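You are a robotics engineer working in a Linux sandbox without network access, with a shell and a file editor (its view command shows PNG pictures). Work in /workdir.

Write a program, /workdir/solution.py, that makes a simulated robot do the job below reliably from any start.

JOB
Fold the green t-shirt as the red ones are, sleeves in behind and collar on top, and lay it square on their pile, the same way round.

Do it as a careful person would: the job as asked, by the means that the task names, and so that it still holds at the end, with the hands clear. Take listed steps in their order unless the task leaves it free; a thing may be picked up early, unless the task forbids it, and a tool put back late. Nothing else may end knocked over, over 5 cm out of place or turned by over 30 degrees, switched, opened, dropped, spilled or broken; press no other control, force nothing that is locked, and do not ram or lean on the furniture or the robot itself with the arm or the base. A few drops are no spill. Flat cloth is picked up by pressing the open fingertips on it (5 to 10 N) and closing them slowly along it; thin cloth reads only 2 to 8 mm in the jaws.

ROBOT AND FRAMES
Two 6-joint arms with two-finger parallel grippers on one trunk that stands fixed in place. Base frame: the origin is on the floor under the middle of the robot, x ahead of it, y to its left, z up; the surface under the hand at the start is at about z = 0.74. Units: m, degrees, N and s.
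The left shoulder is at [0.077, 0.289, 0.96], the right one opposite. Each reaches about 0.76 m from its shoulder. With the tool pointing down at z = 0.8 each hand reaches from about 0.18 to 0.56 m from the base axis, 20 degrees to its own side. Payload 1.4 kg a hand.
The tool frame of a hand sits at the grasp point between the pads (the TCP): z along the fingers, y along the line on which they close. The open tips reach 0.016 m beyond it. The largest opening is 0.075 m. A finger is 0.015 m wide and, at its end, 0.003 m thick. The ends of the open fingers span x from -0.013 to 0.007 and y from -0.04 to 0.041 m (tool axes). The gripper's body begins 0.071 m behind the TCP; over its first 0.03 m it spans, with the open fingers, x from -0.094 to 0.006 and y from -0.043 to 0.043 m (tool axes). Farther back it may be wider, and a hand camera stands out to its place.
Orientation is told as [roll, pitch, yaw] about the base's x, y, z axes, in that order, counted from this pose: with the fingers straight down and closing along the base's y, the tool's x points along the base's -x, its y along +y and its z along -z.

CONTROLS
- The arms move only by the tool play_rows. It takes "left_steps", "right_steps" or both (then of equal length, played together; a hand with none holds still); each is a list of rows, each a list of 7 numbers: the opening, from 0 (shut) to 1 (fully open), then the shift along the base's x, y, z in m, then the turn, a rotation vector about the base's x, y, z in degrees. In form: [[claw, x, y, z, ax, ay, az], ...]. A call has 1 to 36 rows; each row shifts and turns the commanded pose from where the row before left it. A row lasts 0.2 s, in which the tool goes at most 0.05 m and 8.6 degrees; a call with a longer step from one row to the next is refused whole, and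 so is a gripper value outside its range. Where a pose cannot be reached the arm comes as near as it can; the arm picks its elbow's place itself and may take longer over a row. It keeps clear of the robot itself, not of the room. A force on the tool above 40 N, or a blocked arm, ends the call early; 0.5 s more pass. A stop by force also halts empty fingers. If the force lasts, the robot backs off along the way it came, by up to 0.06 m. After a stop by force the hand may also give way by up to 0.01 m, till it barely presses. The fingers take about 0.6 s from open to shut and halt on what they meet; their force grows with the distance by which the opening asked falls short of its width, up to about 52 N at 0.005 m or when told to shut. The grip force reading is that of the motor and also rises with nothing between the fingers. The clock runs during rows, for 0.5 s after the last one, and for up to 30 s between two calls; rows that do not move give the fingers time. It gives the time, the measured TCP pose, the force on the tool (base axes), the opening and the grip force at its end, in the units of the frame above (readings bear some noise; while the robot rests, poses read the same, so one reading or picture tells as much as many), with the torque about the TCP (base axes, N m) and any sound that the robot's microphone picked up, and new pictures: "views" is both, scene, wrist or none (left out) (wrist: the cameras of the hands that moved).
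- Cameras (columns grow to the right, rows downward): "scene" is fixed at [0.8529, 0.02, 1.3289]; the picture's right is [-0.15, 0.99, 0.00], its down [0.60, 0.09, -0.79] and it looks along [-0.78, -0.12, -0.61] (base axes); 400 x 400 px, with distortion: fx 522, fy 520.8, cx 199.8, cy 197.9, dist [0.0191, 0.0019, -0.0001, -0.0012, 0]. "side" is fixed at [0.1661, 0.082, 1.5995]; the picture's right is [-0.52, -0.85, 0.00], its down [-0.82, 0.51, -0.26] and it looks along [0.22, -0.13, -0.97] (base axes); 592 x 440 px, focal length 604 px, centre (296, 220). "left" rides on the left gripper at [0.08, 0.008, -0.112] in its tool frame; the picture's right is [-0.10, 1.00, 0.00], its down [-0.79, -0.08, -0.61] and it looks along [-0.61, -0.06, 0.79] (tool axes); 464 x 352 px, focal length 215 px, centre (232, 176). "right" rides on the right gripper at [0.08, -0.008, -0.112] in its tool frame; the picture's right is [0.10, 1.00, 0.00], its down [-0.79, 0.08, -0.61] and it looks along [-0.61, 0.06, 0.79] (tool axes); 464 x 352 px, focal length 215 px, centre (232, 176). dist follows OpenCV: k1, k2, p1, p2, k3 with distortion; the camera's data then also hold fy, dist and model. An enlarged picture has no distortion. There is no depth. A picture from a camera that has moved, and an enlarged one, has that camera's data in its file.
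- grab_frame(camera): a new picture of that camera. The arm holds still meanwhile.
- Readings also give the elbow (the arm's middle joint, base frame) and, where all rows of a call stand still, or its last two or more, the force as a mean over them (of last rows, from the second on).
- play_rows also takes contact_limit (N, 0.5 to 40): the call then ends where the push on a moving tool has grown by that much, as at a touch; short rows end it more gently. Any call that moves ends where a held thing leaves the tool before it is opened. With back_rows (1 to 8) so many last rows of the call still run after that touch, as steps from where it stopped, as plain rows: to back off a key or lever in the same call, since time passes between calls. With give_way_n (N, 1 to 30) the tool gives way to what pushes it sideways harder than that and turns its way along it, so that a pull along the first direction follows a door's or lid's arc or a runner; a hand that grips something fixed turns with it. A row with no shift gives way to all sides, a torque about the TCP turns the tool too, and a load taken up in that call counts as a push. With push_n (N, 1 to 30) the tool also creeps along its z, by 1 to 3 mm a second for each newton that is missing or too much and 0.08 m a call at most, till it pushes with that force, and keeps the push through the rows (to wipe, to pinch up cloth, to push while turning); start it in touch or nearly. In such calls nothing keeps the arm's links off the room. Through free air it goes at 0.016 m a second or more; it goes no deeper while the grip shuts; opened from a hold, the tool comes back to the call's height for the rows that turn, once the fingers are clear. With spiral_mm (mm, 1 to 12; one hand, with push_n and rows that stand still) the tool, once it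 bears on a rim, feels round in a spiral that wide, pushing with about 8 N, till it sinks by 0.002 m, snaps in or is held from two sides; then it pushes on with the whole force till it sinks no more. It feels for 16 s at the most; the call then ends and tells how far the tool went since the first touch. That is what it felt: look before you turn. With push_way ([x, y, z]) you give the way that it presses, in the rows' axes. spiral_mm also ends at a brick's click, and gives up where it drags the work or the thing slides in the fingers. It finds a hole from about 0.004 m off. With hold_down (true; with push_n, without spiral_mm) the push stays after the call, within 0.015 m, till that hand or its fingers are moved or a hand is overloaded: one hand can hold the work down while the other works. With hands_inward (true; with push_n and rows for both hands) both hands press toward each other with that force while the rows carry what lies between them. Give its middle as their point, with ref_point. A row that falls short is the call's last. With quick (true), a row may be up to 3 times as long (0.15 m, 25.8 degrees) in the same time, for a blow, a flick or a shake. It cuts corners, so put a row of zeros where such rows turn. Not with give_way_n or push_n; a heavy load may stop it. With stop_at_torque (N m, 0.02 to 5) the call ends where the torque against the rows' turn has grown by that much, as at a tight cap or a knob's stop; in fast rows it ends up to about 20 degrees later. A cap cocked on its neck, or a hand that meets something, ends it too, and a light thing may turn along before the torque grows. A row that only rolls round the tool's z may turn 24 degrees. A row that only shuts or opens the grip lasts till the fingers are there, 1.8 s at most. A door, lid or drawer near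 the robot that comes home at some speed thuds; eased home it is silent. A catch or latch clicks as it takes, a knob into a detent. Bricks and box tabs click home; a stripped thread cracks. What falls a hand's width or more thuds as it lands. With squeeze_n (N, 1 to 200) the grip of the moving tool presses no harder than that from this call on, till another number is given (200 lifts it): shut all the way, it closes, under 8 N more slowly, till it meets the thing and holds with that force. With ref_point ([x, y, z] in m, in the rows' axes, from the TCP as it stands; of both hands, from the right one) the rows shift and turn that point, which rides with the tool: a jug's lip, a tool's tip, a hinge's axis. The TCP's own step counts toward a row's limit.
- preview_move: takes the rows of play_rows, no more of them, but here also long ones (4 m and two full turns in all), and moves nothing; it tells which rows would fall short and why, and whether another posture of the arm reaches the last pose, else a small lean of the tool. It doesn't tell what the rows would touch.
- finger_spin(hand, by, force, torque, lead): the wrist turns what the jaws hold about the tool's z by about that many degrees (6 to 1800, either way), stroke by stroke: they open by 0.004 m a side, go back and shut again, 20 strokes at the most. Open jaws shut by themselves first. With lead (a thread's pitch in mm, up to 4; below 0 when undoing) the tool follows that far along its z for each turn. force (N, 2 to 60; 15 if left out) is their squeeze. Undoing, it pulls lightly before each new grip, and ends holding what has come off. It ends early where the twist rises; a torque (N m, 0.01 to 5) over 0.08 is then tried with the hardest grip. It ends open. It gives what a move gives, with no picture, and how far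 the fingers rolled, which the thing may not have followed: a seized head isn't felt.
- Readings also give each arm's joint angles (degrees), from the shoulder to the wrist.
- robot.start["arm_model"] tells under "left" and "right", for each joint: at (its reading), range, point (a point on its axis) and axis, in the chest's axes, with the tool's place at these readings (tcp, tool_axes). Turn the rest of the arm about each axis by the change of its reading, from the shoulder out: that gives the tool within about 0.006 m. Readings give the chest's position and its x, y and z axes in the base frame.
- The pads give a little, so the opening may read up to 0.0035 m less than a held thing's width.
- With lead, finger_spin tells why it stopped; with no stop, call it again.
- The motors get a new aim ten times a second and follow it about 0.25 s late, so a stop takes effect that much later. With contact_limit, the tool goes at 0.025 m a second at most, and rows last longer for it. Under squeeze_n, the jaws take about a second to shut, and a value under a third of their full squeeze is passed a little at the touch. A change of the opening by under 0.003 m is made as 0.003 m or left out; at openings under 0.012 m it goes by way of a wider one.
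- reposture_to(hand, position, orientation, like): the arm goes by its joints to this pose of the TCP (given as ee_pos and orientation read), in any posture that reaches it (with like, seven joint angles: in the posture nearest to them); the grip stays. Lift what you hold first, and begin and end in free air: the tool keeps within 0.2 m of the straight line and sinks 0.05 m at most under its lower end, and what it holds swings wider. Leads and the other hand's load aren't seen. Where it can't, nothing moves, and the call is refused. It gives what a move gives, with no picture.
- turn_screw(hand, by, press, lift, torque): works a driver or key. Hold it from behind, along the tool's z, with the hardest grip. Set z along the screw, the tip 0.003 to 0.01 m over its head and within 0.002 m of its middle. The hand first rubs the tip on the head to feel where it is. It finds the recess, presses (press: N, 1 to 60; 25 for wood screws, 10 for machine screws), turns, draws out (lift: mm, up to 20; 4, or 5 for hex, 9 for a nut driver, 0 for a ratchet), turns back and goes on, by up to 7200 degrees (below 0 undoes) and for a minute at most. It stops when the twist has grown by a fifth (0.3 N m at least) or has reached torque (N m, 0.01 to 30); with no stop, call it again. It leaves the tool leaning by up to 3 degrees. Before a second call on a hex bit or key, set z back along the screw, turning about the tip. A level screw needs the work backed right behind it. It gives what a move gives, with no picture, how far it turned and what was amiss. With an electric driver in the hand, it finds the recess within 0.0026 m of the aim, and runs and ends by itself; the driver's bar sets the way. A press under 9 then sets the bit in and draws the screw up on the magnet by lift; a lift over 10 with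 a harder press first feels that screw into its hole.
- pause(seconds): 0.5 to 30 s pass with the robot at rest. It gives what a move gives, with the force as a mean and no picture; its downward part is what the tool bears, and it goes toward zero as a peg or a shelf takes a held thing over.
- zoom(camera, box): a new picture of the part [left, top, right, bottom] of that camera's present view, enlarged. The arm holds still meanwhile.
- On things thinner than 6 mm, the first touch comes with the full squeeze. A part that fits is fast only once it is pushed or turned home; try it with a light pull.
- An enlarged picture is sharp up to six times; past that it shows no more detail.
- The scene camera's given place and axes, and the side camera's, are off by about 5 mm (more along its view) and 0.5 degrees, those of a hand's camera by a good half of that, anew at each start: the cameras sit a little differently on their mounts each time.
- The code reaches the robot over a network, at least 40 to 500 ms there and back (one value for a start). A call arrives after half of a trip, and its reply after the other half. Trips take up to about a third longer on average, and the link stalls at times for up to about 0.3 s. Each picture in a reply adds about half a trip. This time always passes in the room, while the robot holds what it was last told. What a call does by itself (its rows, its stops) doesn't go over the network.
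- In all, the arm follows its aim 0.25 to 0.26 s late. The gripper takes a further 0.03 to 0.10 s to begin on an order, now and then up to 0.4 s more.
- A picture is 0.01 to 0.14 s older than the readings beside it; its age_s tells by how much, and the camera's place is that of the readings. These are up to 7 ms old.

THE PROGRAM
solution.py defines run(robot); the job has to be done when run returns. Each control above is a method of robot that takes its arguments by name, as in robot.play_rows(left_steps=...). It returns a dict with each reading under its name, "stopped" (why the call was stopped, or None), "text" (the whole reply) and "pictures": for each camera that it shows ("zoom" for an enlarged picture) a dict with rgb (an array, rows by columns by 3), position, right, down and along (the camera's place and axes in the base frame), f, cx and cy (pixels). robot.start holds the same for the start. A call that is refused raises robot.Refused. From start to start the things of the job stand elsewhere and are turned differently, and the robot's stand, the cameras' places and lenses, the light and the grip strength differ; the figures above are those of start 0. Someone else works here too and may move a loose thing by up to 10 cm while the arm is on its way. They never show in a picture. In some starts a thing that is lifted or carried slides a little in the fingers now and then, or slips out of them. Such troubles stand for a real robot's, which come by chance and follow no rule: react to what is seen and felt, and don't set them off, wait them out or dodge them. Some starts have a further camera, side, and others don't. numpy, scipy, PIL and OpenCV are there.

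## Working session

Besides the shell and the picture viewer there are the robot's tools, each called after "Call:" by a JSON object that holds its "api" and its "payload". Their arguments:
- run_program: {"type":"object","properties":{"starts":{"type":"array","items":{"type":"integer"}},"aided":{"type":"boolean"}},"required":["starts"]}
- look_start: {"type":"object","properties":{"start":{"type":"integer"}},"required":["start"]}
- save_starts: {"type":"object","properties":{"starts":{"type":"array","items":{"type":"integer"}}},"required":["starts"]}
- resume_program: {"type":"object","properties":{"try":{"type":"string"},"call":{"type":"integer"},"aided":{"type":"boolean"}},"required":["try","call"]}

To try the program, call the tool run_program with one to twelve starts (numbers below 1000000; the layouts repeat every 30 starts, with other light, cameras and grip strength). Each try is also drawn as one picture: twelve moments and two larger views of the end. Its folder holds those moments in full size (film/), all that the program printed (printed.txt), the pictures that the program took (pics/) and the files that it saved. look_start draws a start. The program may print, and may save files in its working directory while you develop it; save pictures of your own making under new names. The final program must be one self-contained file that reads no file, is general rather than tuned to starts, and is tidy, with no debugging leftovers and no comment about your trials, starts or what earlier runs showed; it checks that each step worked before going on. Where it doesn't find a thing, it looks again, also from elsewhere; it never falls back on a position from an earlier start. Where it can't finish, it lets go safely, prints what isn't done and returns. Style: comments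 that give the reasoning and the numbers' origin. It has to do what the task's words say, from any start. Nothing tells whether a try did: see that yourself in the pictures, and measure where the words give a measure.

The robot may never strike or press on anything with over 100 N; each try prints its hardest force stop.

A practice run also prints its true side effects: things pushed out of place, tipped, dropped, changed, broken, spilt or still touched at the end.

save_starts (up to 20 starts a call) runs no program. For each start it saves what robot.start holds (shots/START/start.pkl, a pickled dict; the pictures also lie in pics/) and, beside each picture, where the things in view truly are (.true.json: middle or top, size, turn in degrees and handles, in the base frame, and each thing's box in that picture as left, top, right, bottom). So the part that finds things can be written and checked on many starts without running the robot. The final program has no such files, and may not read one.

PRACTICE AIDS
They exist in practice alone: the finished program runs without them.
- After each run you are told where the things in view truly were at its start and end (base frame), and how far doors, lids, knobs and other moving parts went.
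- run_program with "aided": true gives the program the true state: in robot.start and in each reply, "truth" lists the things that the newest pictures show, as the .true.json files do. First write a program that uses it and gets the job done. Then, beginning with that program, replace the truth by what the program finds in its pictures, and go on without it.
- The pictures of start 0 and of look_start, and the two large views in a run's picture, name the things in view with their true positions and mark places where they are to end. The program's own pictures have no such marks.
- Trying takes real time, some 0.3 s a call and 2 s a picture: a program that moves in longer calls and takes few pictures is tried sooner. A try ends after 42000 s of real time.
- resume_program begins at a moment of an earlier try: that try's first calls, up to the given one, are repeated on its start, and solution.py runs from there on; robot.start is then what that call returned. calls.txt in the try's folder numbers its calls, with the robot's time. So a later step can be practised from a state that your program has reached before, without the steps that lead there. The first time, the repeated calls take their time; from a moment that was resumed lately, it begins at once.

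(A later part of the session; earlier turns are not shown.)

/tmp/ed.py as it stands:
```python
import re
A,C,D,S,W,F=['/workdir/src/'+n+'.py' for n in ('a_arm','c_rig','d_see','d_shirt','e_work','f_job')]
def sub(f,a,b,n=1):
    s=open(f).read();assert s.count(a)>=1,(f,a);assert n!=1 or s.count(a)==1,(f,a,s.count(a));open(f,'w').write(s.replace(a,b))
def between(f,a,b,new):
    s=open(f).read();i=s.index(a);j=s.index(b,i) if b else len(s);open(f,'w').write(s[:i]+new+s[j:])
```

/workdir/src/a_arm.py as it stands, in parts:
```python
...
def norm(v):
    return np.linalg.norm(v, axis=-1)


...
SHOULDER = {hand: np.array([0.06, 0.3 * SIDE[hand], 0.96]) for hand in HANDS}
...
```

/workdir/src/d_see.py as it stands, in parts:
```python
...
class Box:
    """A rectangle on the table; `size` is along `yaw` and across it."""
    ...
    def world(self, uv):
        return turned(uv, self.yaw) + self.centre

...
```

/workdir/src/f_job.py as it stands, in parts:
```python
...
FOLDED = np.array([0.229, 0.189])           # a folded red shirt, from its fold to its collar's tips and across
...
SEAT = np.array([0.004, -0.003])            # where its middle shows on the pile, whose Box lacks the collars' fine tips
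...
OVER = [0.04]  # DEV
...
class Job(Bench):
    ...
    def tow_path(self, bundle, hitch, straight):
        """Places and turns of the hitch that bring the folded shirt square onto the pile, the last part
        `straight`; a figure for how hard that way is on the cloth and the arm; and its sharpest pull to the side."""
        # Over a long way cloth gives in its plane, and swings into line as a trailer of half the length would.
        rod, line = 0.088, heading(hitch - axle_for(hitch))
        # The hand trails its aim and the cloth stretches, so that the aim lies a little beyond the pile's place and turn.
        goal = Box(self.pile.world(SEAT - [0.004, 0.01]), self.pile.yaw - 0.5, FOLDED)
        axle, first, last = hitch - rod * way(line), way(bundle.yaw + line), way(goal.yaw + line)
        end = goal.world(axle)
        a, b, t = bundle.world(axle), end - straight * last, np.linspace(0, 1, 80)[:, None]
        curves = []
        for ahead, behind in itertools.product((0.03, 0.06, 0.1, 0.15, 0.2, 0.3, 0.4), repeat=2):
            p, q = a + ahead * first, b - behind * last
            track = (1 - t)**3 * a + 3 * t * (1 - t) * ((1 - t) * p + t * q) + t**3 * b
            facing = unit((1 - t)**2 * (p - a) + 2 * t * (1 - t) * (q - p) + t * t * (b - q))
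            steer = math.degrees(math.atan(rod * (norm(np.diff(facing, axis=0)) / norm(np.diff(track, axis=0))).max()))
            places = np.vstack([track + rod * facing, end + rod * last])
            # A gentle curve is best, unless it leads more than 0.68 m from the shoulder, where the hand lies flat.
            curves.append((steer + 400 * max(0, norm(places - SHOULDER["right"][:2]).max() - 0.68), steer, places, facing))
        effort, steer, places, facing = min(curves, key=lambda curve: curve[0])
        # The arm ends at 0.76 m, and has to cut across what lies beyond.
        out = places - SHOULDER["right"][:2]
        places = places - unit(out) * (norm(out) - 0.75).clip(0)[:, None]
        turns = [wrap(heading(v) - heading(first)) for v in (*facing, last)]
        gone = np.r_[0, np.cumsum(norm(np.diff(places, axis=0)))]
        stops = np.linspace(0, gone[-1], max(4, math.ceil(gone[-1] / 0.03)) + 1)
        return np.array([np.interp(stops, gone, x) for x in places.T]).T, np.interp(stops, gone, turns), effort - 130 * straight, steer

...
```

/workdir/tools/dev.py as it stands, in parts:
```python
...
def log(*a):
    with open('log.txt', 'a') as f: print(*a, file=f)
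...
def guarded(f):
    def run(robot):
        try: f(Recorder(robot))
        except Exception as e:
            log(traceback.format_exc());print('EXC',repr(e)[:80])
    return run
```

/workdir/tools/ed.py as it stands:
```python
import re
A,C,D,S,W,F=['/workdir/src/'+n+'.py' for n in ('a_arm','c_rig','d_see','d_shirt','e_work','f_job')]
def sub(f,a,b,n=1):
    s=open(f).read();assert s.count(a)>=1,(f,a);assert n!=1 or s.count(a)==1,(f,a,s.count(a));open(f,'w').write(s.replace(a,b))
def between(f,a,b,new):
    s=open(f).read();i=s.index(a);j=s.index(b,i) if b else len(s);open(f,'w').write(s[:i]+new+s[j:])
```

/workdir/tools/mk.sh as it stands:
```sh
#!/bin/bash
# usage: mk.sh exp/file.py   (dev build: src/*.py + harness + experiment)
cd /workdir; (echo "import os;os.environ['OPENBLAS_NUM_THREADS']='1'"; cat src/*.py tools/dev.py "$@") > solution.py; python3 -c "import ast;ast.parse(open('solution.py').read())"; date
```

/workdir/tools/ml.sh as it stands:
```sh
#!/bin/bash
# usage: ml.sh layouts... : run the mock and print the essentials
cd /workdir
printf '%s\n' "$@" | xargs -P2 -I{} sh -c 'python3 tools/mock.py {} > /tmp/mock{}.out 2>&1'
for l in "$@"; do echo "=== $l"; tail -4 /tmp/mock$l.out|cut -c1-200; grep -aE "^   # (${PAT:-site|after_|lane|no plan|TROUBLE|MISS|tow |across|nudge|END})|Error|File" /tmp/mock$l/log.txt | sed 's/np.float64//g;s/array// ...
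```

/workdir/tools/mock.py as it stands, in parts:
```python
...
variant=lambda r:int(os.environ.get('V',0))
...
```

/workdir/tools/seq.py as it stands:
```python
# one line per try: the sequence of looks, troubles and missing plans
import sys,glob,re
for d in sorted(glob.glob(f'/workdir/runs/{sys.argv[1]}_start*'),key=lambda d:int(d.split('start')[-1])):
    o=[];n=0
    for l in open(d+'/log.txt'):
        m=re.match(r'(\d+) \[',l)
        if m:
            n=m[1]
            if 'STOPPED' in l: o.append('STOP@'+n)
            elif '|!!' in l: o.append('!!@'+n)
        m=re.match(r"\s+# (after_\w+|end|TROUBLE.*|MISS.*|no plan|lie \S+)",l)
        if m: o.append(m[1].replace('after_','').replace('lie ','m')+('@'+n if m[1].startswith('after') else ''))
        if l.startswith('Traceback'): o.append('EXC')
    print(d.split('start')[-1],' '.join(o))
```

```bash
cd /workdir; cat > /tmp/e2.py <<'EOF'
exec(open('/workdir/tools/ed.py').read())
sub(F,'''        goal = Box(self.pile.world(SEAT - [0.004, 0.01]), self.pile.yaw - 0.5, FOLDED)
''','''        # A far pile is reached through a tight bend, which leaves the shirt 6 degrees short of its turn and its middle 15 mm off.
        beyond = (0.011, -0.017) if norm(self.pile.centre - SHOULDER["right"][:2]) > 0.65 else (-0.004, -0.01)
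        goal = Box(self.pile.world(SEAT + beyond), self.pile.yaw - 0.5, FOLDED)
''')
EOF
python3 /tmp/e2.py
cat > exp/e18.py <<'EOF'
def overdue(job):
    last=job.history[-1] if job.history else ''
    return time.time()-_T0>(6600 if last in ('over','strip','half','across') else 4800) and last not in ('pile','nudge') or time.time()-_T0>7500
_run=run
def run(robot):
    OVER[0]=(0.025,0.04,0.055)[variant(robot)%3]
    log('   # OVER',OVER)
    _run(robot)
run=guarded(run)
EOF
tools/mk.sh exp/e18.py; H=14 W=230 tools/ml.sh 0 2 9 27 10 16 25
```

```text
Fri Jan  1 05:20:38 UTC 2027
=== 0
Not done: the green shirt isn't of the pile's size.
time 203.3999999999999 calls 225 cpu 14.37785133

 site spread [0.27 0.03] 0.0 0.0 |
 site hem [0.28 0.1 ] 0.0 0.0 |
 site side [0.27 0.03] 0.0 0.0 |
 site over [0.27 0.03] 0.0 0.0 |
 after_start 2 0.0326 | lane [0.27 0.03] 0.0 {'left': 0.39, 'right': 0.39} |
 after_spread 2 0.099 | lane [0.28 0.1 ] 0.0 {'left': 0.48, 'right': 0.47} |
 after_hem 2 0.1393 | lane [0.27 0.03] 0.0 {'left': 0.48, 'right': 0.48} |
 after_side 2 0.1404 | lane [0.27 0.03] 0.0 {'left': 0.39, 'right': 0.39} |
 after_over 2 0.1069 |
 after_strip 2 0.0753 |
 after_half 2 0.0376 | tow [13, 13, 13, 14, 15, 18] 13 31 0.55 |
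 after_pile 1 0.0332 | nudge [ 0.04  -0.069] [-0.    -0.029] expect [ 0.001 -0.004] 1.7 |
 after_nudge 1 0.0327 | nudge [ 0.039 -0.069] [ 0.004 -0.012] expect [-0.001 -0.004] 0.8 | END isn't of the pile's size |

=== 2
Not done: the green shirt isn't folded and on the pile.
time 244.9999999999999 calls 257 cpu 15.476404348

 site spread [ 0.32 -0.08] 0.0 0.0 |
 site hem [0.358 0.05 ] -10.0 0.008 |
 site side [ 0.295 -0.08 ] 0.0 0.0 |
 site over [ 0.32 -0.08] 0.0 0.0 |
 after_start 2 0.0328 | lane [ 0.32 -0.08] 0.0 {'left': 0.39, 'right': 0.39} |
 after_spread 2 0.0992 | lane [0.358 0.05 ] -10.0 {'left': 0.4, 'right': 0.45} |
 after_hem 2 0.142 | lane [ 0.295 -0.08 ] 0.0 {'left': 0.48, 'right': 0.48} |
 after_side 2 0.1402 | lane [ 0.32 -0.08] 0.0 {'left': 0.39, 'right': 0.39} |
 after_over 2 0.1069 |
 after_strip 2 0.0757 | no plan {'left': ([ 0.338, -0.274]), 'right': ([ 0.494, -0.265])} |
 after_half 2 0.0383 | tow [23, 18, 14, 11, 10, 14] 10 21 0.68 |
 after_pile 2 0.0328 | nudge [0.038 0.069] [ 0.025 -0.004] expect [0.007 0.021] -1.6 |
 after_nudge 1 0.033 | MISS the cloth isn't where it was seen |

=== 9
Not done: the green shirt isn't of the pile's size.
time 205.9999999999999 calls 227 cpu 13.611372681

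 site spread [0.27 0.  ] 0.0 0.0 |
 site hem [0.28 0.1 ] 0.0 0.0 |
 site side [0.27 0.  ] 0.0 0.0 |
 site over [0.27 0.  ] 0.0 0.0 |
 after_start 2 0.0329 | lane [0.27 0.  ] 0.0 {'left': 0.39, 'right': 0.39} |
 after_spread 2 0.0989 | lane [0.28 0.1 ] 0.0 {'left': 0.48, 'right': 0.47} |
 after_hem 2 0.1403 | lane [0.27 0.  ] 0.0 {'left': 0.48, 'right': 0.48} |
 after_side 2 0.1404 | lane [0.27 0.  ] 0.0 {'left': 0.39, 'right': 0.39} |
 after_over 2 0.1067 |
 after_strip 2 0.0751 |
 after_half 2 0.0378 | tow [6, 7, 8, 10, 11, 13] 6 32 0.55 |
 after_pile 1 0.0323 | nudge [ 0.038 -0.068] [-0.008 -0.025] expect [ 0.002 -0.002] 0.1 |
 after_nudge 1 0.0329 | nudge [ 0.038 -0.069] [ 0.004 -0.012] expect [ 0.002 -0.003] 0.6 | END isn't of the pile's size |

=== 27
Not done: the green shirt isn't of the pile's size.
time 215.99999999999991 calls 237 cpu 13.555333899

 site spread [ 0.27 -0.08] 0.0 0.0 |
 site hem [0.323 0.03 ] -14.0 0.0 |
 site side [ 0.27 -0.08] 0.0 0.0 |
 site over [ 0.27 -0.08] 0.0 0.0 |
 after_start 2 0.0327 | lane [ 0.27 -0.08] 0.0 {'left': 0.39, 'right': 0.39} |
 after_spread 2 0.0989 | lane [0.323 0.03 ] -14.0 {'left': 0.41, 'right': 0.48} |
 after_hem 2 0.1413 | lane [ 0.27 -0.08] 0.0 {'left': 0.48, 'right': 0.48} |
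 after_side 2 0.1402 | lane [ 0.27 -0.08] 0.0 {'left': 0.39, 'right': 0.39} |
 after_over 2 0.1067 |
 after_strip 2 0.0755 |
 after_half 2 0.0387 | tow [5, 6, 6, 8, 11, 14] 5 31 0.68 |
 after_pile 2 0.0319 | nudge [0.036 0.069] [ 0.029 -0.004] expect [0.005 0.01 ] -2.2 |
 after_nudge 1 0.0339 | nudge [ 0.04 -0.07] [ 0.004 -0.02 ] expect [ 0.005 -0.002] -0.8 | MISS the cloth isn't where it was seen |

=== 10
!! out of range right 2 [-15.652  59.809  29.362  90.829  90.    -35.298] [ 0.493 -0.448  0.916]
Not done: the green shirt isn't folded and on the pile.
time 256.9999999999999 calls 273 cpu 15.913250602

 site spread [ 0.39 -0.24] 30.0 0.018 |
 site hem [0.377 0.   ] -16.0 0.024 |
 site side [ 0.347 -0.32 ] 28.0 0.013 |
 site over [ 0.373 -0.11 ] -36.0 0.012 |
 after_start 2 0.033 | lane [ 0.39 -0.24] 30.0 {'left': 0.39, 'right': 0.37} |
 after_spread 4 0.0984 | lane [0.377 0.   ] -16.0 {'left': 0.34, 'right': 0.46} |
 after_hem 2 0.1415 | lane [ 0.347 -0.32 ] 28.0 {'left': 0.48, 'right': 0.39} |
 after_side 4 0.1407 | lane [ 0.373 -0.11 ] -36.0 {'left': 0.26, 'right': 0.38} |
 after_over 2 0.106 | no plan {'left': ([ 0.656, -0.083]), 'right': ([ 0.551, -0.378])} | no plan {'left': ([ 0.656, -0.083]), 'right': ([ 0.545, -0.382])} | no plan {'left': ([ 0.551, -0.378])} |
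 after_strip 2 0.0865 | no plan {'left': ([ 0.651, -0.083])} |
 after_strip 2 0.0751 |
 after_half 2 0.037 | tow [8, 9, 11, 12, 13, 15] 8 34 0.5 |
 after_pile 2 0.0342 | nudge [ 0.044 -0.07 ] [-0.02  -0.008] expect [ 0.005 -0.003] -0.6 |

=== 16
Not done: the green shirt isn't folded and on the pile.
time 249.79999999999998 calls 271 cpu 18.81306993

 site spread [0.295 0.29 ] 0.0 0.006 |
 site hem [0.313 0.34 ] -14.0 0.001 |
 site side [0.27 0.24] 0.0 0.028 |
 site over [0.304 0.25 ] 8.0 0.0 |
 after_start 2 0.0329 | lane [0.295 0.29 ] 0.0 {'left': 0.39, 'right': 0.39} |
 after_spread 2 0.0988 | lane [0.313 0.34 ] -14.0 {'left': 0.45, 'right': 0.41} |
 after_hem 2 0.14 | lane [0.27 0.24] 0.0 {'left': 0.48, 'right': 0.41} |
 after_side 4 0.1402 | lane [0.304 0.25 ] 8.0 {'left': 0.39, 'right': 0.37} |
 after_over 2 0.1069 | no plan {'left': ([0.492, 0.464]), 'right': ([0.617, 0.181])} | no plan {'left': ([0.492, 0.464]), 'right': ([0.616, 0.174])} |
 after_strip 2 0.086 |
 after_strip 2 0.0747 | no plan {'left': ([0.349, 0.059]), 'right': ([0.501, 0.088])} | no plan {'left': ([0.349, 0.059]), 'right': ([0.501, 0.088])} | no plan {'left': ([0.501, 0.088]), 'right': ([0.349, 0.059])} | no plan {'left
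 after_side 2 0.1401 | lane [0.304 0.25 ] 8.0 {'left': 0.39, 'right': 0.37} |
 after_over 2 0.1069 | no plan {'left': ([0.492, 0.464]), 'right': ([0.617, 0.181])} | no plan {'left': ([0.492, 0.464]), 'right': ([0.616, 0.174])} |

=== 25
!! out of range right 2 [62.688 57.918 32.996 89.086 90.    -6.205] [0.269 0.094 0.916]
Not done: the green shirt isn't folded and on the pile.
time 265.7999999999999 calls 272 cpu 16.107824689

 site spread [0.378 0.25 ] -8.0 0.004 |
 site hem [0.299 0.26 ] -6.0 0.0 |
 site side [0.326 0.31 ] -20.0 0.0 |
 site over [0.337 0.23 ] 4.0 0.0 |
 after_start 2 0.033 | lane [0.378 0.25 ] -8.0 {'left': 0.39, 'right': 0.39} |
 after_spread 2 0.099 | lane [0.299 0.26 ] -6.0 {'left': 0.47, 'right': 0.41} |
 after_hem 2 0.1403 | lane [0.326 0.31 ] -20.0 {'left': 0.44, 'right': 0.48} |
 after_side 2 0.1401 | lane [0.337 0.23 ] 4.0 {'left': 0.39, 'right': 0.37} |
 after_over 2 0.1077 | no plan {'left': ([0.538, 0.434]), 'right': ([0.647, 0.14 ])} | no plan {'left': ([0.538, 0.434]), 'right': ([0.645, 0.133])} |
 after_strip 2 0.0875 |
 after_strip 2 0.0758 | no plan {'left': ([0.369, 0.034]), 'right': ([0.525, 0.054])} | no plan {'left': ([0.369, 0.034]), 'right': ([0.525, 0.054])} |
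 after_half 2 0.0372 | tow [97, 90, 84, 79, 74, 69] 69 28 0.75 | tow [97, 90, 84, 79, 74, 69] 74 30 0.75 | tow [97, 90, 84, 79, 74, 69] 79 32 0.75 | tow [97, 90, 84, 79, 74, 69] 84 34 0.75 | tow [97, 90, 84, 79, 74, 69] 90 36 0.75
 after_across 2 0.0409 | tow [118, 110, 103, 96, 91, 85] 85 41 0.75 | tow [118, 110, 103, 96, 91, 85] 91 43 0.75 | tow [118, 110, 103, 96, 91, 85] 96 45 0.75 |
```

```bash
cd /workdir; V=1 WHY=1 PAT="after_strip|after_half|why|OVER" H=8 W=700 tools/ml.sh 2 16 25 27 | cut -c1-700
```

```text
=== 2
Not done: the green shirt isn't folded and on the pile.
time 244.5999999999999 calls 257 cpu 14.885181415
 OVER [0.04] |
 after_strip 2 0.0757 | why left [ 0.338 -0.274] depth 0.046 spots 2 ...... right [ 0.494 -0.265] depth 0.202 spots 3 ...... gaps [0.028 0.045 0.025 0.018 0.026 0.038 0. |
 after_half 2 0.0383 | why right [ 0.543 -0.765] depth 0.171 spots 0  | why right [ 0.543 -0.765] depth 0.171 spots 0  | why right [ 0.537 -0.764] depth 0.172 spots 0  | why right [ 0.537 -0.764] depth 0.172 spots 0  | why right [ 0.536 -0.761] depth 0.175 spots 0  | why right [ 0.536 -0.761] depth 0.175 spots 0  |

=== 16
!! out of range right 1 None [0.256 0.167 0.903]
!! out of range right 2 None [0.256 0.167 0.903]
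Not done: the green shirt isn't folded and on the pile.
time 264.5999999999999 calls 282 cpu 18.82615073
 OVER [0.04] | why left [0.182 0.344] depth 0.129 spots 0  | why right [0.482 0.128] depth 0.188 spots 8 ..XX....  | why left [0.492 0.464] depth 0.358 spots 10 ....... right [0.617 0.181] depth 0.321 spots 0  | why left [0.492 0.464] depth 0.358 spots 10 ....... right [0.616 0.174] depth 0.315 spots 0  |
 after_strip 2 0.086 |
 after_strip 2 0.0747 | why left [0.349 0.059] depth 0.045 spots 3 ...... right [0.501 0.088] depth 0.173 spots 2 ....XX  | why left [0.349 0.059] depth 0.045 spots 3 ...... right [0.501 0.088] depth 0.173 spots 2 ....XX  |
 after_half 2 0.0378 | why right [0.456 0.282] depth 0.279 spots 0  | why right [0.456 0.282] depth 0.279 spots 0  | why right [0.456 0.282] depth 0.279 spots 0  | why right [0.456 0.282] depth 0.279 spots 0  | why right [0.456 0.282] depth 0.279 spots 0  | why right [0.456 0.282] depth 0.279 spots 0  | why right [0.481 0.126] depth 0.186 spots 2 ...........XX......  | why right [0.481 0.126] depth 0.186 spots 2 ............XX......  | why right [0.481 0.126] depth 0.186 spots 2 ............X.......  | why right [0.481 0.126] depth 0.186 spots 2 ...........XX.......  | why right [ 0.764 -0.097] depth 0.164 spots 0  | why right [ 0.764 -0.097] depth 0.164 spots 0  | why right [ 0.657 -0.014] 

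=== 25
!! out of range right 2 [62.688 57.918 32.996 89.086 90.    -6.205] [0.269 0.094 0.916]
Not done: the green shirt isn't folded and on the pile.
time 265.7999999999999 calls 272 cpu 17.617519929
 OVER [0.04] | why right [0.571 0.024] depth 0.177 spots 8 ..XX....  | why left [0.538 0.434] depth 0.308 spots 9 ....... right [0.647 0.14 ] depth 0.313 spots 0  | why left [0.538 0.434] depth 0.308 spots 9 ....... right [0.645 0.133] depth 0.307 spots 0  |
 after_strip 2 0.0875 |
 after_strip 2 0.0758 | why left [0.369 0.034] depth 0.042 spots 3 ...... right [0.525 0.054] depth 0.166 spots 2 ....XX  | why left [0.369 0.034] depth 0.042 spots 3 ...... right [0.525 0.054] depth 0.166 spots 2 ....XX  |
 after_half 2 0.0372 | why right [0.491 0.252] depth 0.282 spots 0  | why right [0.491 0.252] depth 0.282 spots 0  | why right [0.491 0.252] depth 0.282 spots 0  | why right [0.491 0.252] depth 0.282 spots 0  | why right [0.491 0.252] depth 0.282 spots 0  | why right [0.491 0.252] depth 0.282 spots 0  | why right [0.48  0.124] depth 0.184 spots 1 ...............X.....  | why right [0.48  0.124] depth 0.184 spots 1 ...............XXX...  | why right [ 0.832 -0.153] depth 0.181 spots 0  | why right [ 0.832 -0.153] depth 0.181 spots 0  | why right [ 0.768 -0.055] depth 0.262 spots 0  | why left [ 0.768 -0.055] depth 0.262 spots 0  | why right [ 0.768 -0.055] depth 0.262 spots 0  | why right [ 0

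=== 27
Not done: the green shirt isn't of the pile's size.
time 215.79999999999993 calls 237 cpu 15.112374947
 OVER [0.04] |
 after_strip 2 0.0755 |
 after_half 2 0.0387 | why right [ 0.496 -0.77 ] depth 0.166 spots 0  |
```

```bash
cd /workdir; cp -r src old/src_029
```

```text
(no output)
```

Call:
{"api": "run_program", "payload": {"starts": [220,250,196,180,183,192,181,187,202,182,188,209], "aided": true}}

```text
start 220: the program ran to its end; ended at 419 s after 387 calls; force stops 0; side effects: none; picture: runs/029_start220/film.png
truly, at the start (base frame, m): green t-shirt middle [0.399, -0.321, 0.767], its own corners (two of the hem, then the upper outer ends) [[0.48, -0.29, 0.742], [0.44, -0.301, 0.742], [0.364, -0.383, 0.741], [0.447, -0.256, 0.751]], the middle of its top edge [0.488, -0.292, 0.743], 24% lying open; folded red t-shirt middle [0.126, -0.595, 0.771], turned -134.0 degrees; folded red t-shirt middle [0.136, -0.599, 0.75], turned -136.0 degrees
truly, at the end (base frame, m): green t-shirt middle [0.538, -0.039, 0.733], its own corners (two of the hem, then the upper outer ends) [[0.458, 0.069, 0.577], [0.356, -0.094, 0.754], [0.627, -0.216, 0.758], [0.701, 0.152, 0.755]], the middle of its top edge [0.719, -0.082, 0.742], 73% lying open; folded red t-shirt middle [0.126, -0.595, 0.771], turned -134.0 degrees; folded red t-shirt middle [0.136, -0.599, 0.75], turned -136.0 degrees
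Not done: the green shirt isn't folded and on the pile.

start 250: the program ran to its end; ended at 424 s after 378 calls; force stops 0; side effects: none; picture: runs/029_start250/film.png
truly, at the start (base frame, m): green t-shirt middle [0.399, -0.321, 0.767], its own corners (two of the hem, then the upper outer ends) [[0.48, -0.29, 0.742], [0.44, -0.301, 0.742], [0.364, -0.383, 0.741], [0.447, -0.257, 0.751]], the middle of its top edge [0.488, -0.292, 0.743], 24% lying open; folded red t-shirt middle [0.126, -0.595, 0.771], turned -134.0 degrees; folded red t-shirt middle [0.136, -0.599, 0.75], turned -136.0 degrees
truly, at the end (base frame, m): green t-shirt middle [0.486, -0.324, 0.745], its own corners (two of the hem, then the upper outer ends) [[0.554, -0.077, 0.742], [0.306, -0.137, 0.746], [0.473, -0.45, 0.746], [0.718, -0.349, 0.741]], the middle of its top edge [0.52, -0.514, 0.742], 84% lying open; folded red t-shirt middle [0.126, -0.595, 0.771], turned -134.0 degrees; folded red t-shirt middle [0.136, -0.599, 0.75], turned -136.0 degrees
Not done: the green shirt isn't folded and on the pile.

start 196: the program ran to its end; ended at 698 s after 544 calls; force stops 0; side effects: none; picture: runs/029_start196/film.png
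truly, at the start (base frame, m): green t-shirt middle [0.461, 0.22, 0.767], its own corners (two of the hem, then the upper outer ends) [[0.394, 0.276, 0.742], [0.424, 0.246, 0.742], [0.533, 0.22, 0.741], [0.382, 0.23, 0.751]], the middle of its top edge [0.393, 0.284, 0.743], 24% lying open
truly, at the end (base frame, m): green t-shirt middle [0.385, 0.277, 0.752], its own corners (two of the hem, then the upper outer ends) [[0.37, 0.376, 0.742], [0.386, 0.433, 0.742], [0.578, 0.331, 0.752], [0.358, 0.315, 0.759]], the middle of its top edge [0.325, 0.323, 0.764], 39% lying open
Not done: the green shirt isn't folded and on the pile.

start 180: the program ran to its end; ended at 513 s after 426 calls; force stops 0; side effects: none; picture: runs/029_start180/film.png
truly, at the start (base frame, m): green t-shirt middle [0.445, 0.033, 0.767], its own corners (two of the hem, then the upper outer ends) [[0.434, 0.119, 0.742], [0.435, 0.077, 0.742], [0.497, -0.016, 0.741], [0.393, 0.094, 0.751]], the middle of its top edge [0.438, 0.127, 0.743], 24% lying open; folded red t-shirt middle [0.41, -0.431, 0.771], turned -89.0 degrees; folded red t-shirt middle [0.42, -0.427, 0.75], turned -91.0 degrees
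truly, at the end (base frame, m): green t-shirt middle [0.355, -0.022, 0.753], its own corners (two of the hem, then the upper outer ends) [[0.264, 0.215, 0.758], [0.514, 0.098, 0.748], [0.264, -0.152, 0.769], [0.341, -0.083, 0.762]], the middle of its top edge [0.418, -0.173, 0.742], 49% lying open; folded red t-shirt middle [0.41, -0.431, 0.771], turned -89.0 degrees; folded red t-shirt middle [0.42, -0.427, 0.75], turned -91.0 degrees
Not done: the green shirt isn't folded and on the pile.

start 183: the program ran to its end; ended at 211 s after 221 calls; force stops 0; side effects: none; picture: runs/029_start183/film.png
truly, at the start (base frame, m): green t-shirt middle [0.383, -0.029, 0.767], its own corners (two of the hem, then the upper outer ends) [[0.382, 0.058, 0.742], [0.378, 0.016, 0.742], [0.428, -0.084, 0.741], [0.339, 0.038, 0.751]], the middle of its top edge [0.387, 0.064, 0.743], 24% lying open
truly, at the end (base frame, m): green t-shirt middle [0.387, -0.437, 0.793], its own corners (two of the hem, then the upper outer ends) [[0.471, -0.418, 0.789], [0.477, -0.483, 0.791], [0.397, -0.384, 0.79], [0.397, -0.481, 0.794]], the middle of its top edge [0.502, -0.452, 0.783], 28% lying open

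start 192: the program ran to its end; ended at 253 s after 226 calls; force stops 0; side effects: none; picture: runs/029_start192/film.png
truly, at the start (base frame, m): green t-shirt middle [0.387, 0.017, 0.767], its own corners (two of the hem, then the upper outer ends) [[0.424, 0.096, 0.742], [0.403, 0.06, 0.742], [0.405, -0.052, 0.741], [0.376, 0.097, 0.751]], the middle of its top edge [0.431, 0.1, 0.743], 24% lying open; folded red t-shirt middle [0.41, -0.431, 0.771], turned -89.0 degrees
truly, at the end (base frame, m): green t-shirt middle [0.387, -0.429, 0.793], its own corners (two of the hem, then the upper outer ends) [[0.467, -0.402, 0.788], [0.459, -0.48, 0.789], [0.378, -0.42, 0.786], [0.417, -0.484, 0.796]], the middle of its top edge [0.5, -0.437, 0.783], 28% lying open; folded red t-shirt middle [0.41, -0.431, 0.771], turned -89.0 degrees; folded red t-shirt middle [0.42, -0.427, 0.75], turned -91.0 degrees

start 181: the program ran to its end; ended at 257 s after 222 calls; force stops 0; side effects: none; picture: runs/029_start181/film.png
truly, at the start (base frame, m): green t-shirt middle [0.377, -0.067, 0.767], its own corners (two of the hem, then the upper outer ends) [[0.355, 0.018, 0.742], [0.362, -0.024, 0.742], [0.434, -0.11, 0.741], [0.318, -0.012, 0.751]], the middle of its top edge [0.359, 0.025, 0.743], 24% lying open; folded red t-shirt middle [0.36, -0.481, 0.771], turned -89.0 degrees; folded red t-shirt middle [0.37, -0.477, 0.75], turned -91.0 degrees
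truly, at the end (base frame, m): green t-shirt middle [0.346, -0.487, 0.793], its own corners (two of the hem, then the upper outer ends) [[0.437, -0.466, 0.789], [0.43, -0.562, 0.799], [0.319, -0.484, 0.786], [0.377, -0.538, 0.796]], the middle of its top edge [0.457, -0.496, 0.783], 29% lying open

start 187: the program ran to its end; ended at 347 s after 238 calls; force stops 0; side effects: none; picture: runs/029_start187/film.png
truly, at the start (base frame, m): green t-shirt middle [0.397, -0.072, 0.767], its own corners (two of the hem, then the upper outer ends) [[0.41, 0.014, 0.742], [0.399, -0.027, 0.742], [0.433, -0.133, 0.741], [0.364, 0.002, 0.751]], the middle of its top edge [0.416, 0.02, 0.743], 24% lying open; folded red t-shirt middle [0.41, -0.531, 0.771], turned -89.0 degrees; folded red t-shirt middle [0.42, -0.527, 0.75], turned -91.0 degrees
truly, at the end (base frame, m): green t-shirt middle [0.395, -0.529, 0.793], its own corners (two of the hem, then the upper outer ends) [[0.503, -0.509, 0.786], [0.493, -0.579, 0.792], [0.403, -0.469, 0.792], [0.407, -0.573, 0.8]], the middle of its top edge [0.502, -0.532, 0.787], 26% lying open; folded red t-shirt middle [0.41, -0.531, 0.771], turned -89.0 degrees; folded red t-shirt middle [0.42, -0.527, 0.75], turned -91.0 degrees

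start 202: the program ran to its end; ended at 263 s after 212 calls; force stops 0; side effects: none; picture: runs/029_start202/film.png
truly, at the start (base frame, m): green t-shirt middle [0.368, -0.036, 0.767], its own corners (two of the hem, then the upper outer ends) [[0.398, 0.045, 0.742], [0.38, 0.007, 0.742], [0.391, -0.104, 0.741], [0.351, 0.042, 0.751]], the middle of its top edge [0.405, 0.05, 0.743], 24% lying open; folded red t-shirt middle [0.36, -0.481, 0.771], turned -89.0 degrees; folded red t-shirt middle [0.37, -0.477, 0.75], turned -91.0 degrees
truly, at the end (base frame, m): green t-shirt middle [0.341, -0.478, 0.793], its own corners (two of the hem, then the upper outer ends) [[0.441, -0.452, 0.789], [0.434, -0.543, 0.796], [0.311, -0.466, 0.786], [0.367, -0.528, 0.794]], the middle of its top edge [0.454, -0.47, 0.786], 29% lying open; folded red t-shirt middle [0.36, -0.481, 0.771], turned -89.0 degrees; folded red t-shirt middle [0.37, -0.477, 0.75], turned -91.0 degrees

start 182: the program ran to its end; ended at 377 s after 369 calls; force stops 0; side effects: party tee on the floor; picture: runs/029_start182/film.png
truly, at the start (base frame, m): green t-shirt middle [0.469, -0.303, 0.767], its own corners (two of the hem, then the upper outer ends) [[0.451, -0.218, 0.742], [0.456, -0.26, 0.742], [0.525, -0.348, 0.741], [0.413, -0.246, 0.751]], the middle of its top edge [0.454, -0.211, 0.743], 24% lying open; folded red t-shirt middle [0.51, -0.731, 0.771], turned -89.0 degrees; folded red t-shirt middle [0.52, -0.727, 0.75], turned -91.0 degrees
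truly, at the end (base frame, m): green t-shirt middle [0.266, -0.137, 0.016], its own corners (two of the hem, then the upper outer ends) [[0.32, -0.001, 0.029], [0.361, 0.088, 0.002], [0.286, -0.161, 0.001], [0.191, -0.296, 0.001]], the middle of its top edge [0.267, -0.255, 0.023], 31% lying open
Not done: the green shirt isn't folded and on the pile. In the end, the shirt lies out of reach.

start 188: the program ran to its end; ended at 230 s after 218 calls; force stops 0; side effects: none; picture: runs/029_start188/film.png
truly, at the start (base frame, m): green t-shirt middle [0.362, -0.208, 0.767], its own corners (two of the hem, then the upper outer ends) [[0.366, -0.121, 0.742], [0.36, -0.162, 0.742], [0.405, -0.265, 0.741], [0.322, -0.138, 0.751]], the middle of its top edge [0.371, -0.114, 0.743], 24% lying open; folded red t-shirt middle [0.41, -0.681, 0.771], turned -89.0 degrees; folded red t-shirt middle [0.42, -0.677, 0.75], turned -91.0 degrees
truly, at the end (base frame, m): green t-shirt middle [0.394, -0.673, 0.793], its own corners (two of the hem, then the upper outer ends) [[0.503, -0.631, 0.789], [0.498, -0.735, 0.798], [0.407, -0.677, 0.786], [0.409, -0.714, 0.795]], the middle of its top edge [0.495, -0.673, 0.789], 28% lying open; folded red t-shirt middle [0.41, -0.681, 0.771], turned -89.0 degrees; folded red t-shirt middle [0.42, -0.677, 0.75], turned -91.0 degrees

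start 209: the program ran to its end; ended at 410 s after 368 calls; force stops 0; side effects: none; picture: runs/029_start209/film.png
truly, at the start (base frame, m): green t-shirt middle [0.409, 0.033, 0.767], its own corners (two of the hem, then the upper outer ends) [[0.423, 0.119, 0.742], [0.412, 0.079, 0.742], [0.444, -0.029, 0.741], [0.377, 0.107, 0.751]], the middle of its top edge [0.429, 0.125, 0.743], 24% lying open; folded red t-shirt middle [0.41, -0.431, 0.771], turned -89.0 degrees; folded red t-shirt middle [0.42, -0.427, 0.75], turned -91.0 degrees
truly, at the end (base frame, m): green t-shirt middle [0.372, -0.004, 0.748], its own corners (two of the hem, then the upper outer ends) [[0.268, 0.243, 0.746], [0.483, 0.161, 0.742], [0.559, -0.141, 0.747], [0.388, -0.056, 0.764]], the middle of its top edge [0.347, -0.158, 0.744], 67% lying open; folded red t-shirt middle [0.41, -0.431, 0.771], turned -89.0 degrees; folded red t-shirt middle [0.42, -0.427, 0.75], turned -91.0 degrees
Not done: the green shirt isn't folded and on the pile.
```

```bash
cd /workdir; python3 tools/seq.py 029 | cut -c1-900; for s in 180 183 192 181 187 202 182 188 209 196; do echo "== $s"; grep -aE "^   # (OVER|lies|nudge|fault|TROUBLE|END)" runs/029_start$s/log.txt | sed 's/np.float64//g;s/array//g' | cut -c1-200; done
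```

```text
180 start@88 m0.28 spread@115 m0.72 hem@130 m1.35 side@145 m0.75 over@162 m0.49 strip@179 half@196 pile@214 nudge@223 nudge@232 m0.35 STOP@237 spread@263 m0.31 spread@291 m0.62 hem@311 m0.49 no plan no plan hem@325 m0.57 no plan spread@354 m0.66 side@370 m0.52 over@385 m0.62 strip@402 m0.41
181 start@88 m0.28 spread@115 m0.69 hem@130 m1.39 side@145 m1.18 over@161 m0.87 strip@178 half@195 pile@213 nudge@222
182 start@92 m0.27 spread@124 m0.68 hem@144 m0.75 side@159 m0.79 over@177 m0.9 strip@202 no plan half@219 pile@237 nudge@247 m0.36 spread@289 m0.1 TROUBLE the shirt lies out of reach spread@313 m0.14 TROUBLE the shirt lies out of reach spread@337 m0.16 TROUBLE the shirt lies out of reach spread@361 m0.15 TROUBLE the shirt lies out of reach
183 start@90 m0.28 spread@117 m0.67 hem@133 m1.25 side@148 m1.36 over@164 m0.91 strip@182 no plan no plan half@200 pile@221
187 start@88 m0.28 spread@114 m0.72 no plan !!@125 TROUBLE an arm was held up on its way hem@134 m1.04 side@149 m0.97 over@165 m0.89 strip@182 half@199 pile@214 nudge@226 nudge@238
188 start@88 m0.28 spread@120 m0.55 hem@135 m0.89 side@150 m1.24 over@166 m0.89 strip@183 half@200 pile@218
192 start@88 m0.3 spread@114 m0.7 hem@136 m1.12 side@156 m1.34 over@177 m0.89 strip@194 no plan no plan half@211 pile@226
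196 start@88 m0.28 spread@127 m0.67 sleeves@152 m0.43 hem@172 m0.88 no plan no plan hem@191 m0.78 no plan no plan spread@228 m0.76 no plan no plan sleeves@254 m0.82 no plan spread@293 m0.83 no plan no plan no plan spread@331 m0.8 no plan spread@368 m0.45 sleeves@393 m0.76 hem@413 m1.02 side@428 m0.99 over@444 m0.86 no plan no plan strip@458 strip@473 no plan no plan no plan half@490 no plan across@504 pile@519 m0.35 !!@542
202 start@88 m0.27 spread@114 m0.63 hem@129 m1.28 side@144 m1.22 over@160 m0.86 strip@177 half@194 pile@212
209 start@88 m0.27 spread@115 m0.67 hem@135 m1.14 side@150 m1.25 over@166 m0.89 strip@183 half@200 pile@218 nudge@227 m0.37 spread@254 m0.88 side@269 m1.06 over@285 m0.84 strip@302 half@319 pile@334 nudge@343 m0.37
220 start@92 m0.3 spread@124 m0.77 sleeves@144 m0.79 hem@160 m0.39 hem@176 m0.62 no plan no plan spread@208 m0.63 side@229 m0.78 side@251 m0.9 no plan side@272 m0.91 side@292 m0.62 hem@306 m0.47 no plan spread@339 m0.74 no plan no plan no plan spread@373 m0.82
250 start@92 m0.32 spread@123 m0.3 spread@155 m0.58 no plan no plan no plan spread@186 m0.85 hem@202 m0.64 side@217 m1.07 over@233 m0.69 no plan no plan no plan strip@247 no plan strip@262 no plan half@279 pile@300 nudge@312 m0.35 spread@342 m0.46 side@363 m0.9
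== 180
   # OVER [0.025]
   # lies [-0.009  0.002] 5.7 [0.204 0.189] askew 0.035 out 0.008 fill 0.99 chest [-0.05   0.002] creases 1.2
   # fault isn't of the pile's size
   # nudge [0.042 0.083] [ 0.02 -0.  ] expect [0.002 0.007] -1.3
   # lies [-0.     0.007] 3.9 [0.206 0.187] askew 0.022 out 0.013 fill 0.99 chest [-0.045  0.006] creases 0.7
   # fault None
   # nudge [ 0.043 -0.082] [-0.    -0.016] expect [ 0.003 -0.007] 1.0
   # lies [0.001 0.002] 2.8 [0.204 0.195] askew 0.02 out 0.005 fill 0.99 chest [-0.041  0.001] creases 0.1
   # fault isn't of the pile's size
   # END isn't folded and on the pile
== 183
   # OVER [0.025]
   # lies [-0.004 -0.007] -1.4 [0.22  0.183] askew 0.015 out 0.005 fill 0.98 chest [-0.033 -0.019] creases 0.0
   # fault None
   # END None
== 192
   # OVER [0.025]
   # lies [-0.003  0.003] -0.1 [0.218 0.183] askew 0.013 out 0.005 fill 0.97 chest [-0.031 -0.011] creases 0.0
   # fault None
   # END None
== 181
   # OVER [0.04]
   # lies [-0.003 -0.006] -4.4 [0.21  0.193] askew 0.024 out 0.004 fill 0.98 chest [-0.031  0.   ] creases 0.1
   # fault isn't square on the pile
   # nudge [ 0.045 -0.085] [ 0.012 -0.   ] expect [ 0.003 -0.009] -0.3
   # lies [ 0.001 -0.007] -0.6 [0.211 0.191] askew 0.013 out 0.002 fill 0.98 chest [-0.029 -0.006] creases 1.2
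   # fault None
   # END None
== 187
   # OVER [0.04]
   # TROUBLE an arm was held up on its way
   # lies [-0.008 -0.018] -7.0 [0.203 0.18 ] askew 0.037 out 0.005 fill 0.99 chest [-0.04  -0.011] creases 0.1
   # fault isn't of the pile's size
   # nudge [0.042 0.078] [-0.     0.029] expect [-0.002  0.006] -1.8
   # lies [-0.005  0.001] -2.0 [0.205 0.185] askew 0.024 out 0.004 fill 1.0 chest [-0.042 -0.007] creases 1.4
   # fault isn't of the pile's size
   # nudge [ 0.043 -0.08 ] [ 0.012 -0.008] expect [ 0.003 -0.009] 0.8
   # lies [-0.001 -0.002] -0.8 [0.209 0.183] askew 0.016 out 0.004 fill 1.0 chest [-0.041 -0.01 ] creases 0.0
   # fault None
   # END None
== 202
   # OVER [0.04]
   # lies [-0.004  0.002] 0.5 [0.211 0.193] askew 0.018 out 0.005 fill 0.99 chest [-0.038  0.   ] creases 0.1
   # fault None
   # END None
== 182
   # OVER [0.055]
   # lies [ 0.003 -0.02 ] -7.1 [0.205 0.184] askew 0.033 out 0.004 fill 0.99 chest [-0.029 -0.016] creases 0.0
   # fault isn't of the pile's size
   # nudge [0.042 0.08 ] [-0.008  0.025] expect [ 0.005 -0.001] -0.4
   # lies [ 0.003 -0.007] -0.8 [0.2   0.189] askew 0.017 out 0.007 fill 1.0 chest [-0.029 -0.011] creases 0.0
   # fault isn't of the pile's size
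   # TROUBLE the shirt lies out of reach
   # TROUBLE the shirt lies out of reach
   # TROUBLE the shirt lies out of reach
   # TROUBLE the shirt lies out of reach
   # END isn't folded and on the pile
== 188
   # OVER [0.055]
   # lies [-0.005  0.002] 0.4 [0.207 0.196] askew 0.02 out 0.003 fill 1.0 chest [-0.039 -0.016] creases 0.1
   # fault None
   # END None
== 209
   # OVER [0.055]
   # lies [-0.01  -0.007] 1.8 [0.208 0.188] askew 0.027 out 0.002 fill 0.99 chest [-0.031 -0.011] creases 0.1
   # fault isn't square on the pile
   # nudge [0.044 0.082] [0.012 0.008] expect [-0.001  0.004] -1.0
   # lies [0.004 0.   ] -2.3 [0.211 0.195] askew 0.013 out 0.007 fill 0.99 chest [-0.033 -0.002] creases 6.7
   # fault isn't smooth
   # lies [-0.012 -0.01 ] -0.2 [0.211 0.185] askew 0.026 out 0.003 fill 0.98 chest [-0.027 -0.013] creases 0.5
   # fault isn't square on the pile
   # nudge [0.045 0.08 ] [0.012 0.016] expect [-0.002  0.007] -1.5
   # lies [0.001 0.006] -2.6 [0.214 0.189] askew 0.015 out 0.004 fill 0.99 chest [-0.028 -0.006] creases 4.3
   # fault isn't smooth
   # END isn't folded and on the pile
== 196
   # OVER [0.04]
   # lies [-0.014  0.006] 7.6 [0.211 0.201] askew 0.041 out 0.005 fill 0.96 chest [-0.036 -0.007] creases 0.0
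   # fault isn't square on the pile
   # END isn't folded and on the pile
```

```bash
cd /workdir; cat tools/ends.py; cat tools/first.py; ls runs/029_start182 | grep -v pics | tr '\n' ' '
```

```text
# usage: ends.py RUN cols width start... : last view on the pile of each try, with the pile's outline
exec(open('/workdir/tools/tops.py').read().split("if __name__")[0])
ims=[];names=[]
for s in sys.argv[4:]:
    s,_,k=s.partition(':')
    fs=sorted(glob.glob(f'/workdir/runs/{sys.argv[1]}_start{s}/tr_*_after_pile.pkl')+glob.glob(f'/workdir/runs/{sys.argv[1]}_start{s}/tr_*_after_nudge.pkl'))
    if not fs: continue
    f=fs[int(k or -1)];d=load(f);c=d['lines'][0][:4].mean(0);g=Grid(c,(0.15,0.135),0.0006)
    im=mosaic(d['views'],g,d['z']);im=np.clip((im/255.)**0.75*270,0,255).astype(np.uint8)
    for p in d['lines'][0][:4]: cv2.drawMarker(im,tuple(np.round(g.to_px(p)).astype(int).tolist()),(0,255,255),0,12,1)
    ims.append(im);names.append(f.split('start')[1].replace('tr_','').replace('after_','')[:-4])
sheet(ims,'/workdir/v/a.png',int(sys.argv[2]),int(sys.argv[3]),names)
# usage: first.py RUN width tags(comma; tag or tag:index) start... : one column per start
exec(open('/workdir/tools/tops.py').read().split("if __name__")[0])
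ims=[];names=[];starts=sys.argv[4:]
for tag in sys.argv[3].split(','):
    tag,_,k=tag.partition(':');k=int(k or 0)
    for s in starts:
        fs=sorted(glob.glob(f'/workdir/runs/{sys.argv[1]}_start{s}/tr_*_after_{tag}.pkl'))
        half={'half':(0.15,0.15),'pile':(0.16,0.15),'nudge':(0.16,0.15),'strip':(0.13,0.24)}.get(tag,(0.25,0.27))
        if -len(fs)<=k<len(fs): im=draw(fs[k],None,half,0.0012);names.append(fs[k].split('start')[1].replace('tr_','').replace('after_','')[:-4])
        else: im=np.zeros((int(half[0]*2/0.0012),int(half[1]*2/0.0012),3),np.uint8);names.append('')
        w=int(sys.argv[2]);im=cv2.resize(im,(w,int(w*half[0]/half[1])),interpolation=cv2.INTER_AREA)
        cv2.putText(im,names[-1],(2,12),0,0.42,(0,0,0),3);cv2.putText(im,names[-1],(2,12),0,0.42,(255,255,255),1);ims.append(im)
n=len(starts)
cv2.imwrite('/workdir/v/a.png',np.vstack([np.hstack(ims[k:k+n]) for k in range(0,len(ims),n)]))
calls.txt film film.png log.txt printed.txt s_192_fold_scene.jpg s_193_fold_side.jpg s_194_fold_left.jpg s_195_fold_right.jpg s_209_fold_scene.jpg s_210_fold_side.jpg s_211_fold_left.jpg s_212_fold_right.jpg s_231_tow_side.jpg s_232_tow_right.jpg solution.py tr_079_room.pkl tr_092_after_start.pkl tr_095_hover.pkl tr_104_trail.pkl tr_107_hover.pkl tr_124_after_spread.pkl tr_129_hover.pkl tr_144_after_hem.pkl tr_149_hover.pkl tr_159_after_side.pkl tr_165_hover.pkl tr_177_after_over.pkl tr_189_hover.pkl tr_202_after_strip.pkl tr_207_hover.pkl tr_219_after_half.pkl tr_225_pile.pkl tr_228_hover.pkl tr_237_after_pile.pkl tr_237_pile.pkl tr_241_hover.pkl tr_247_after_nudge.pkl tr_247_pile.pkl tr_250_hover.pkl tr_259_trail.pkl tr_262_hover.pkl tr_289_after_spread.pkl tr_313_after_spread.pkl tr_337_after_spread.pkl tr_361_after_spread.pkl 
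```

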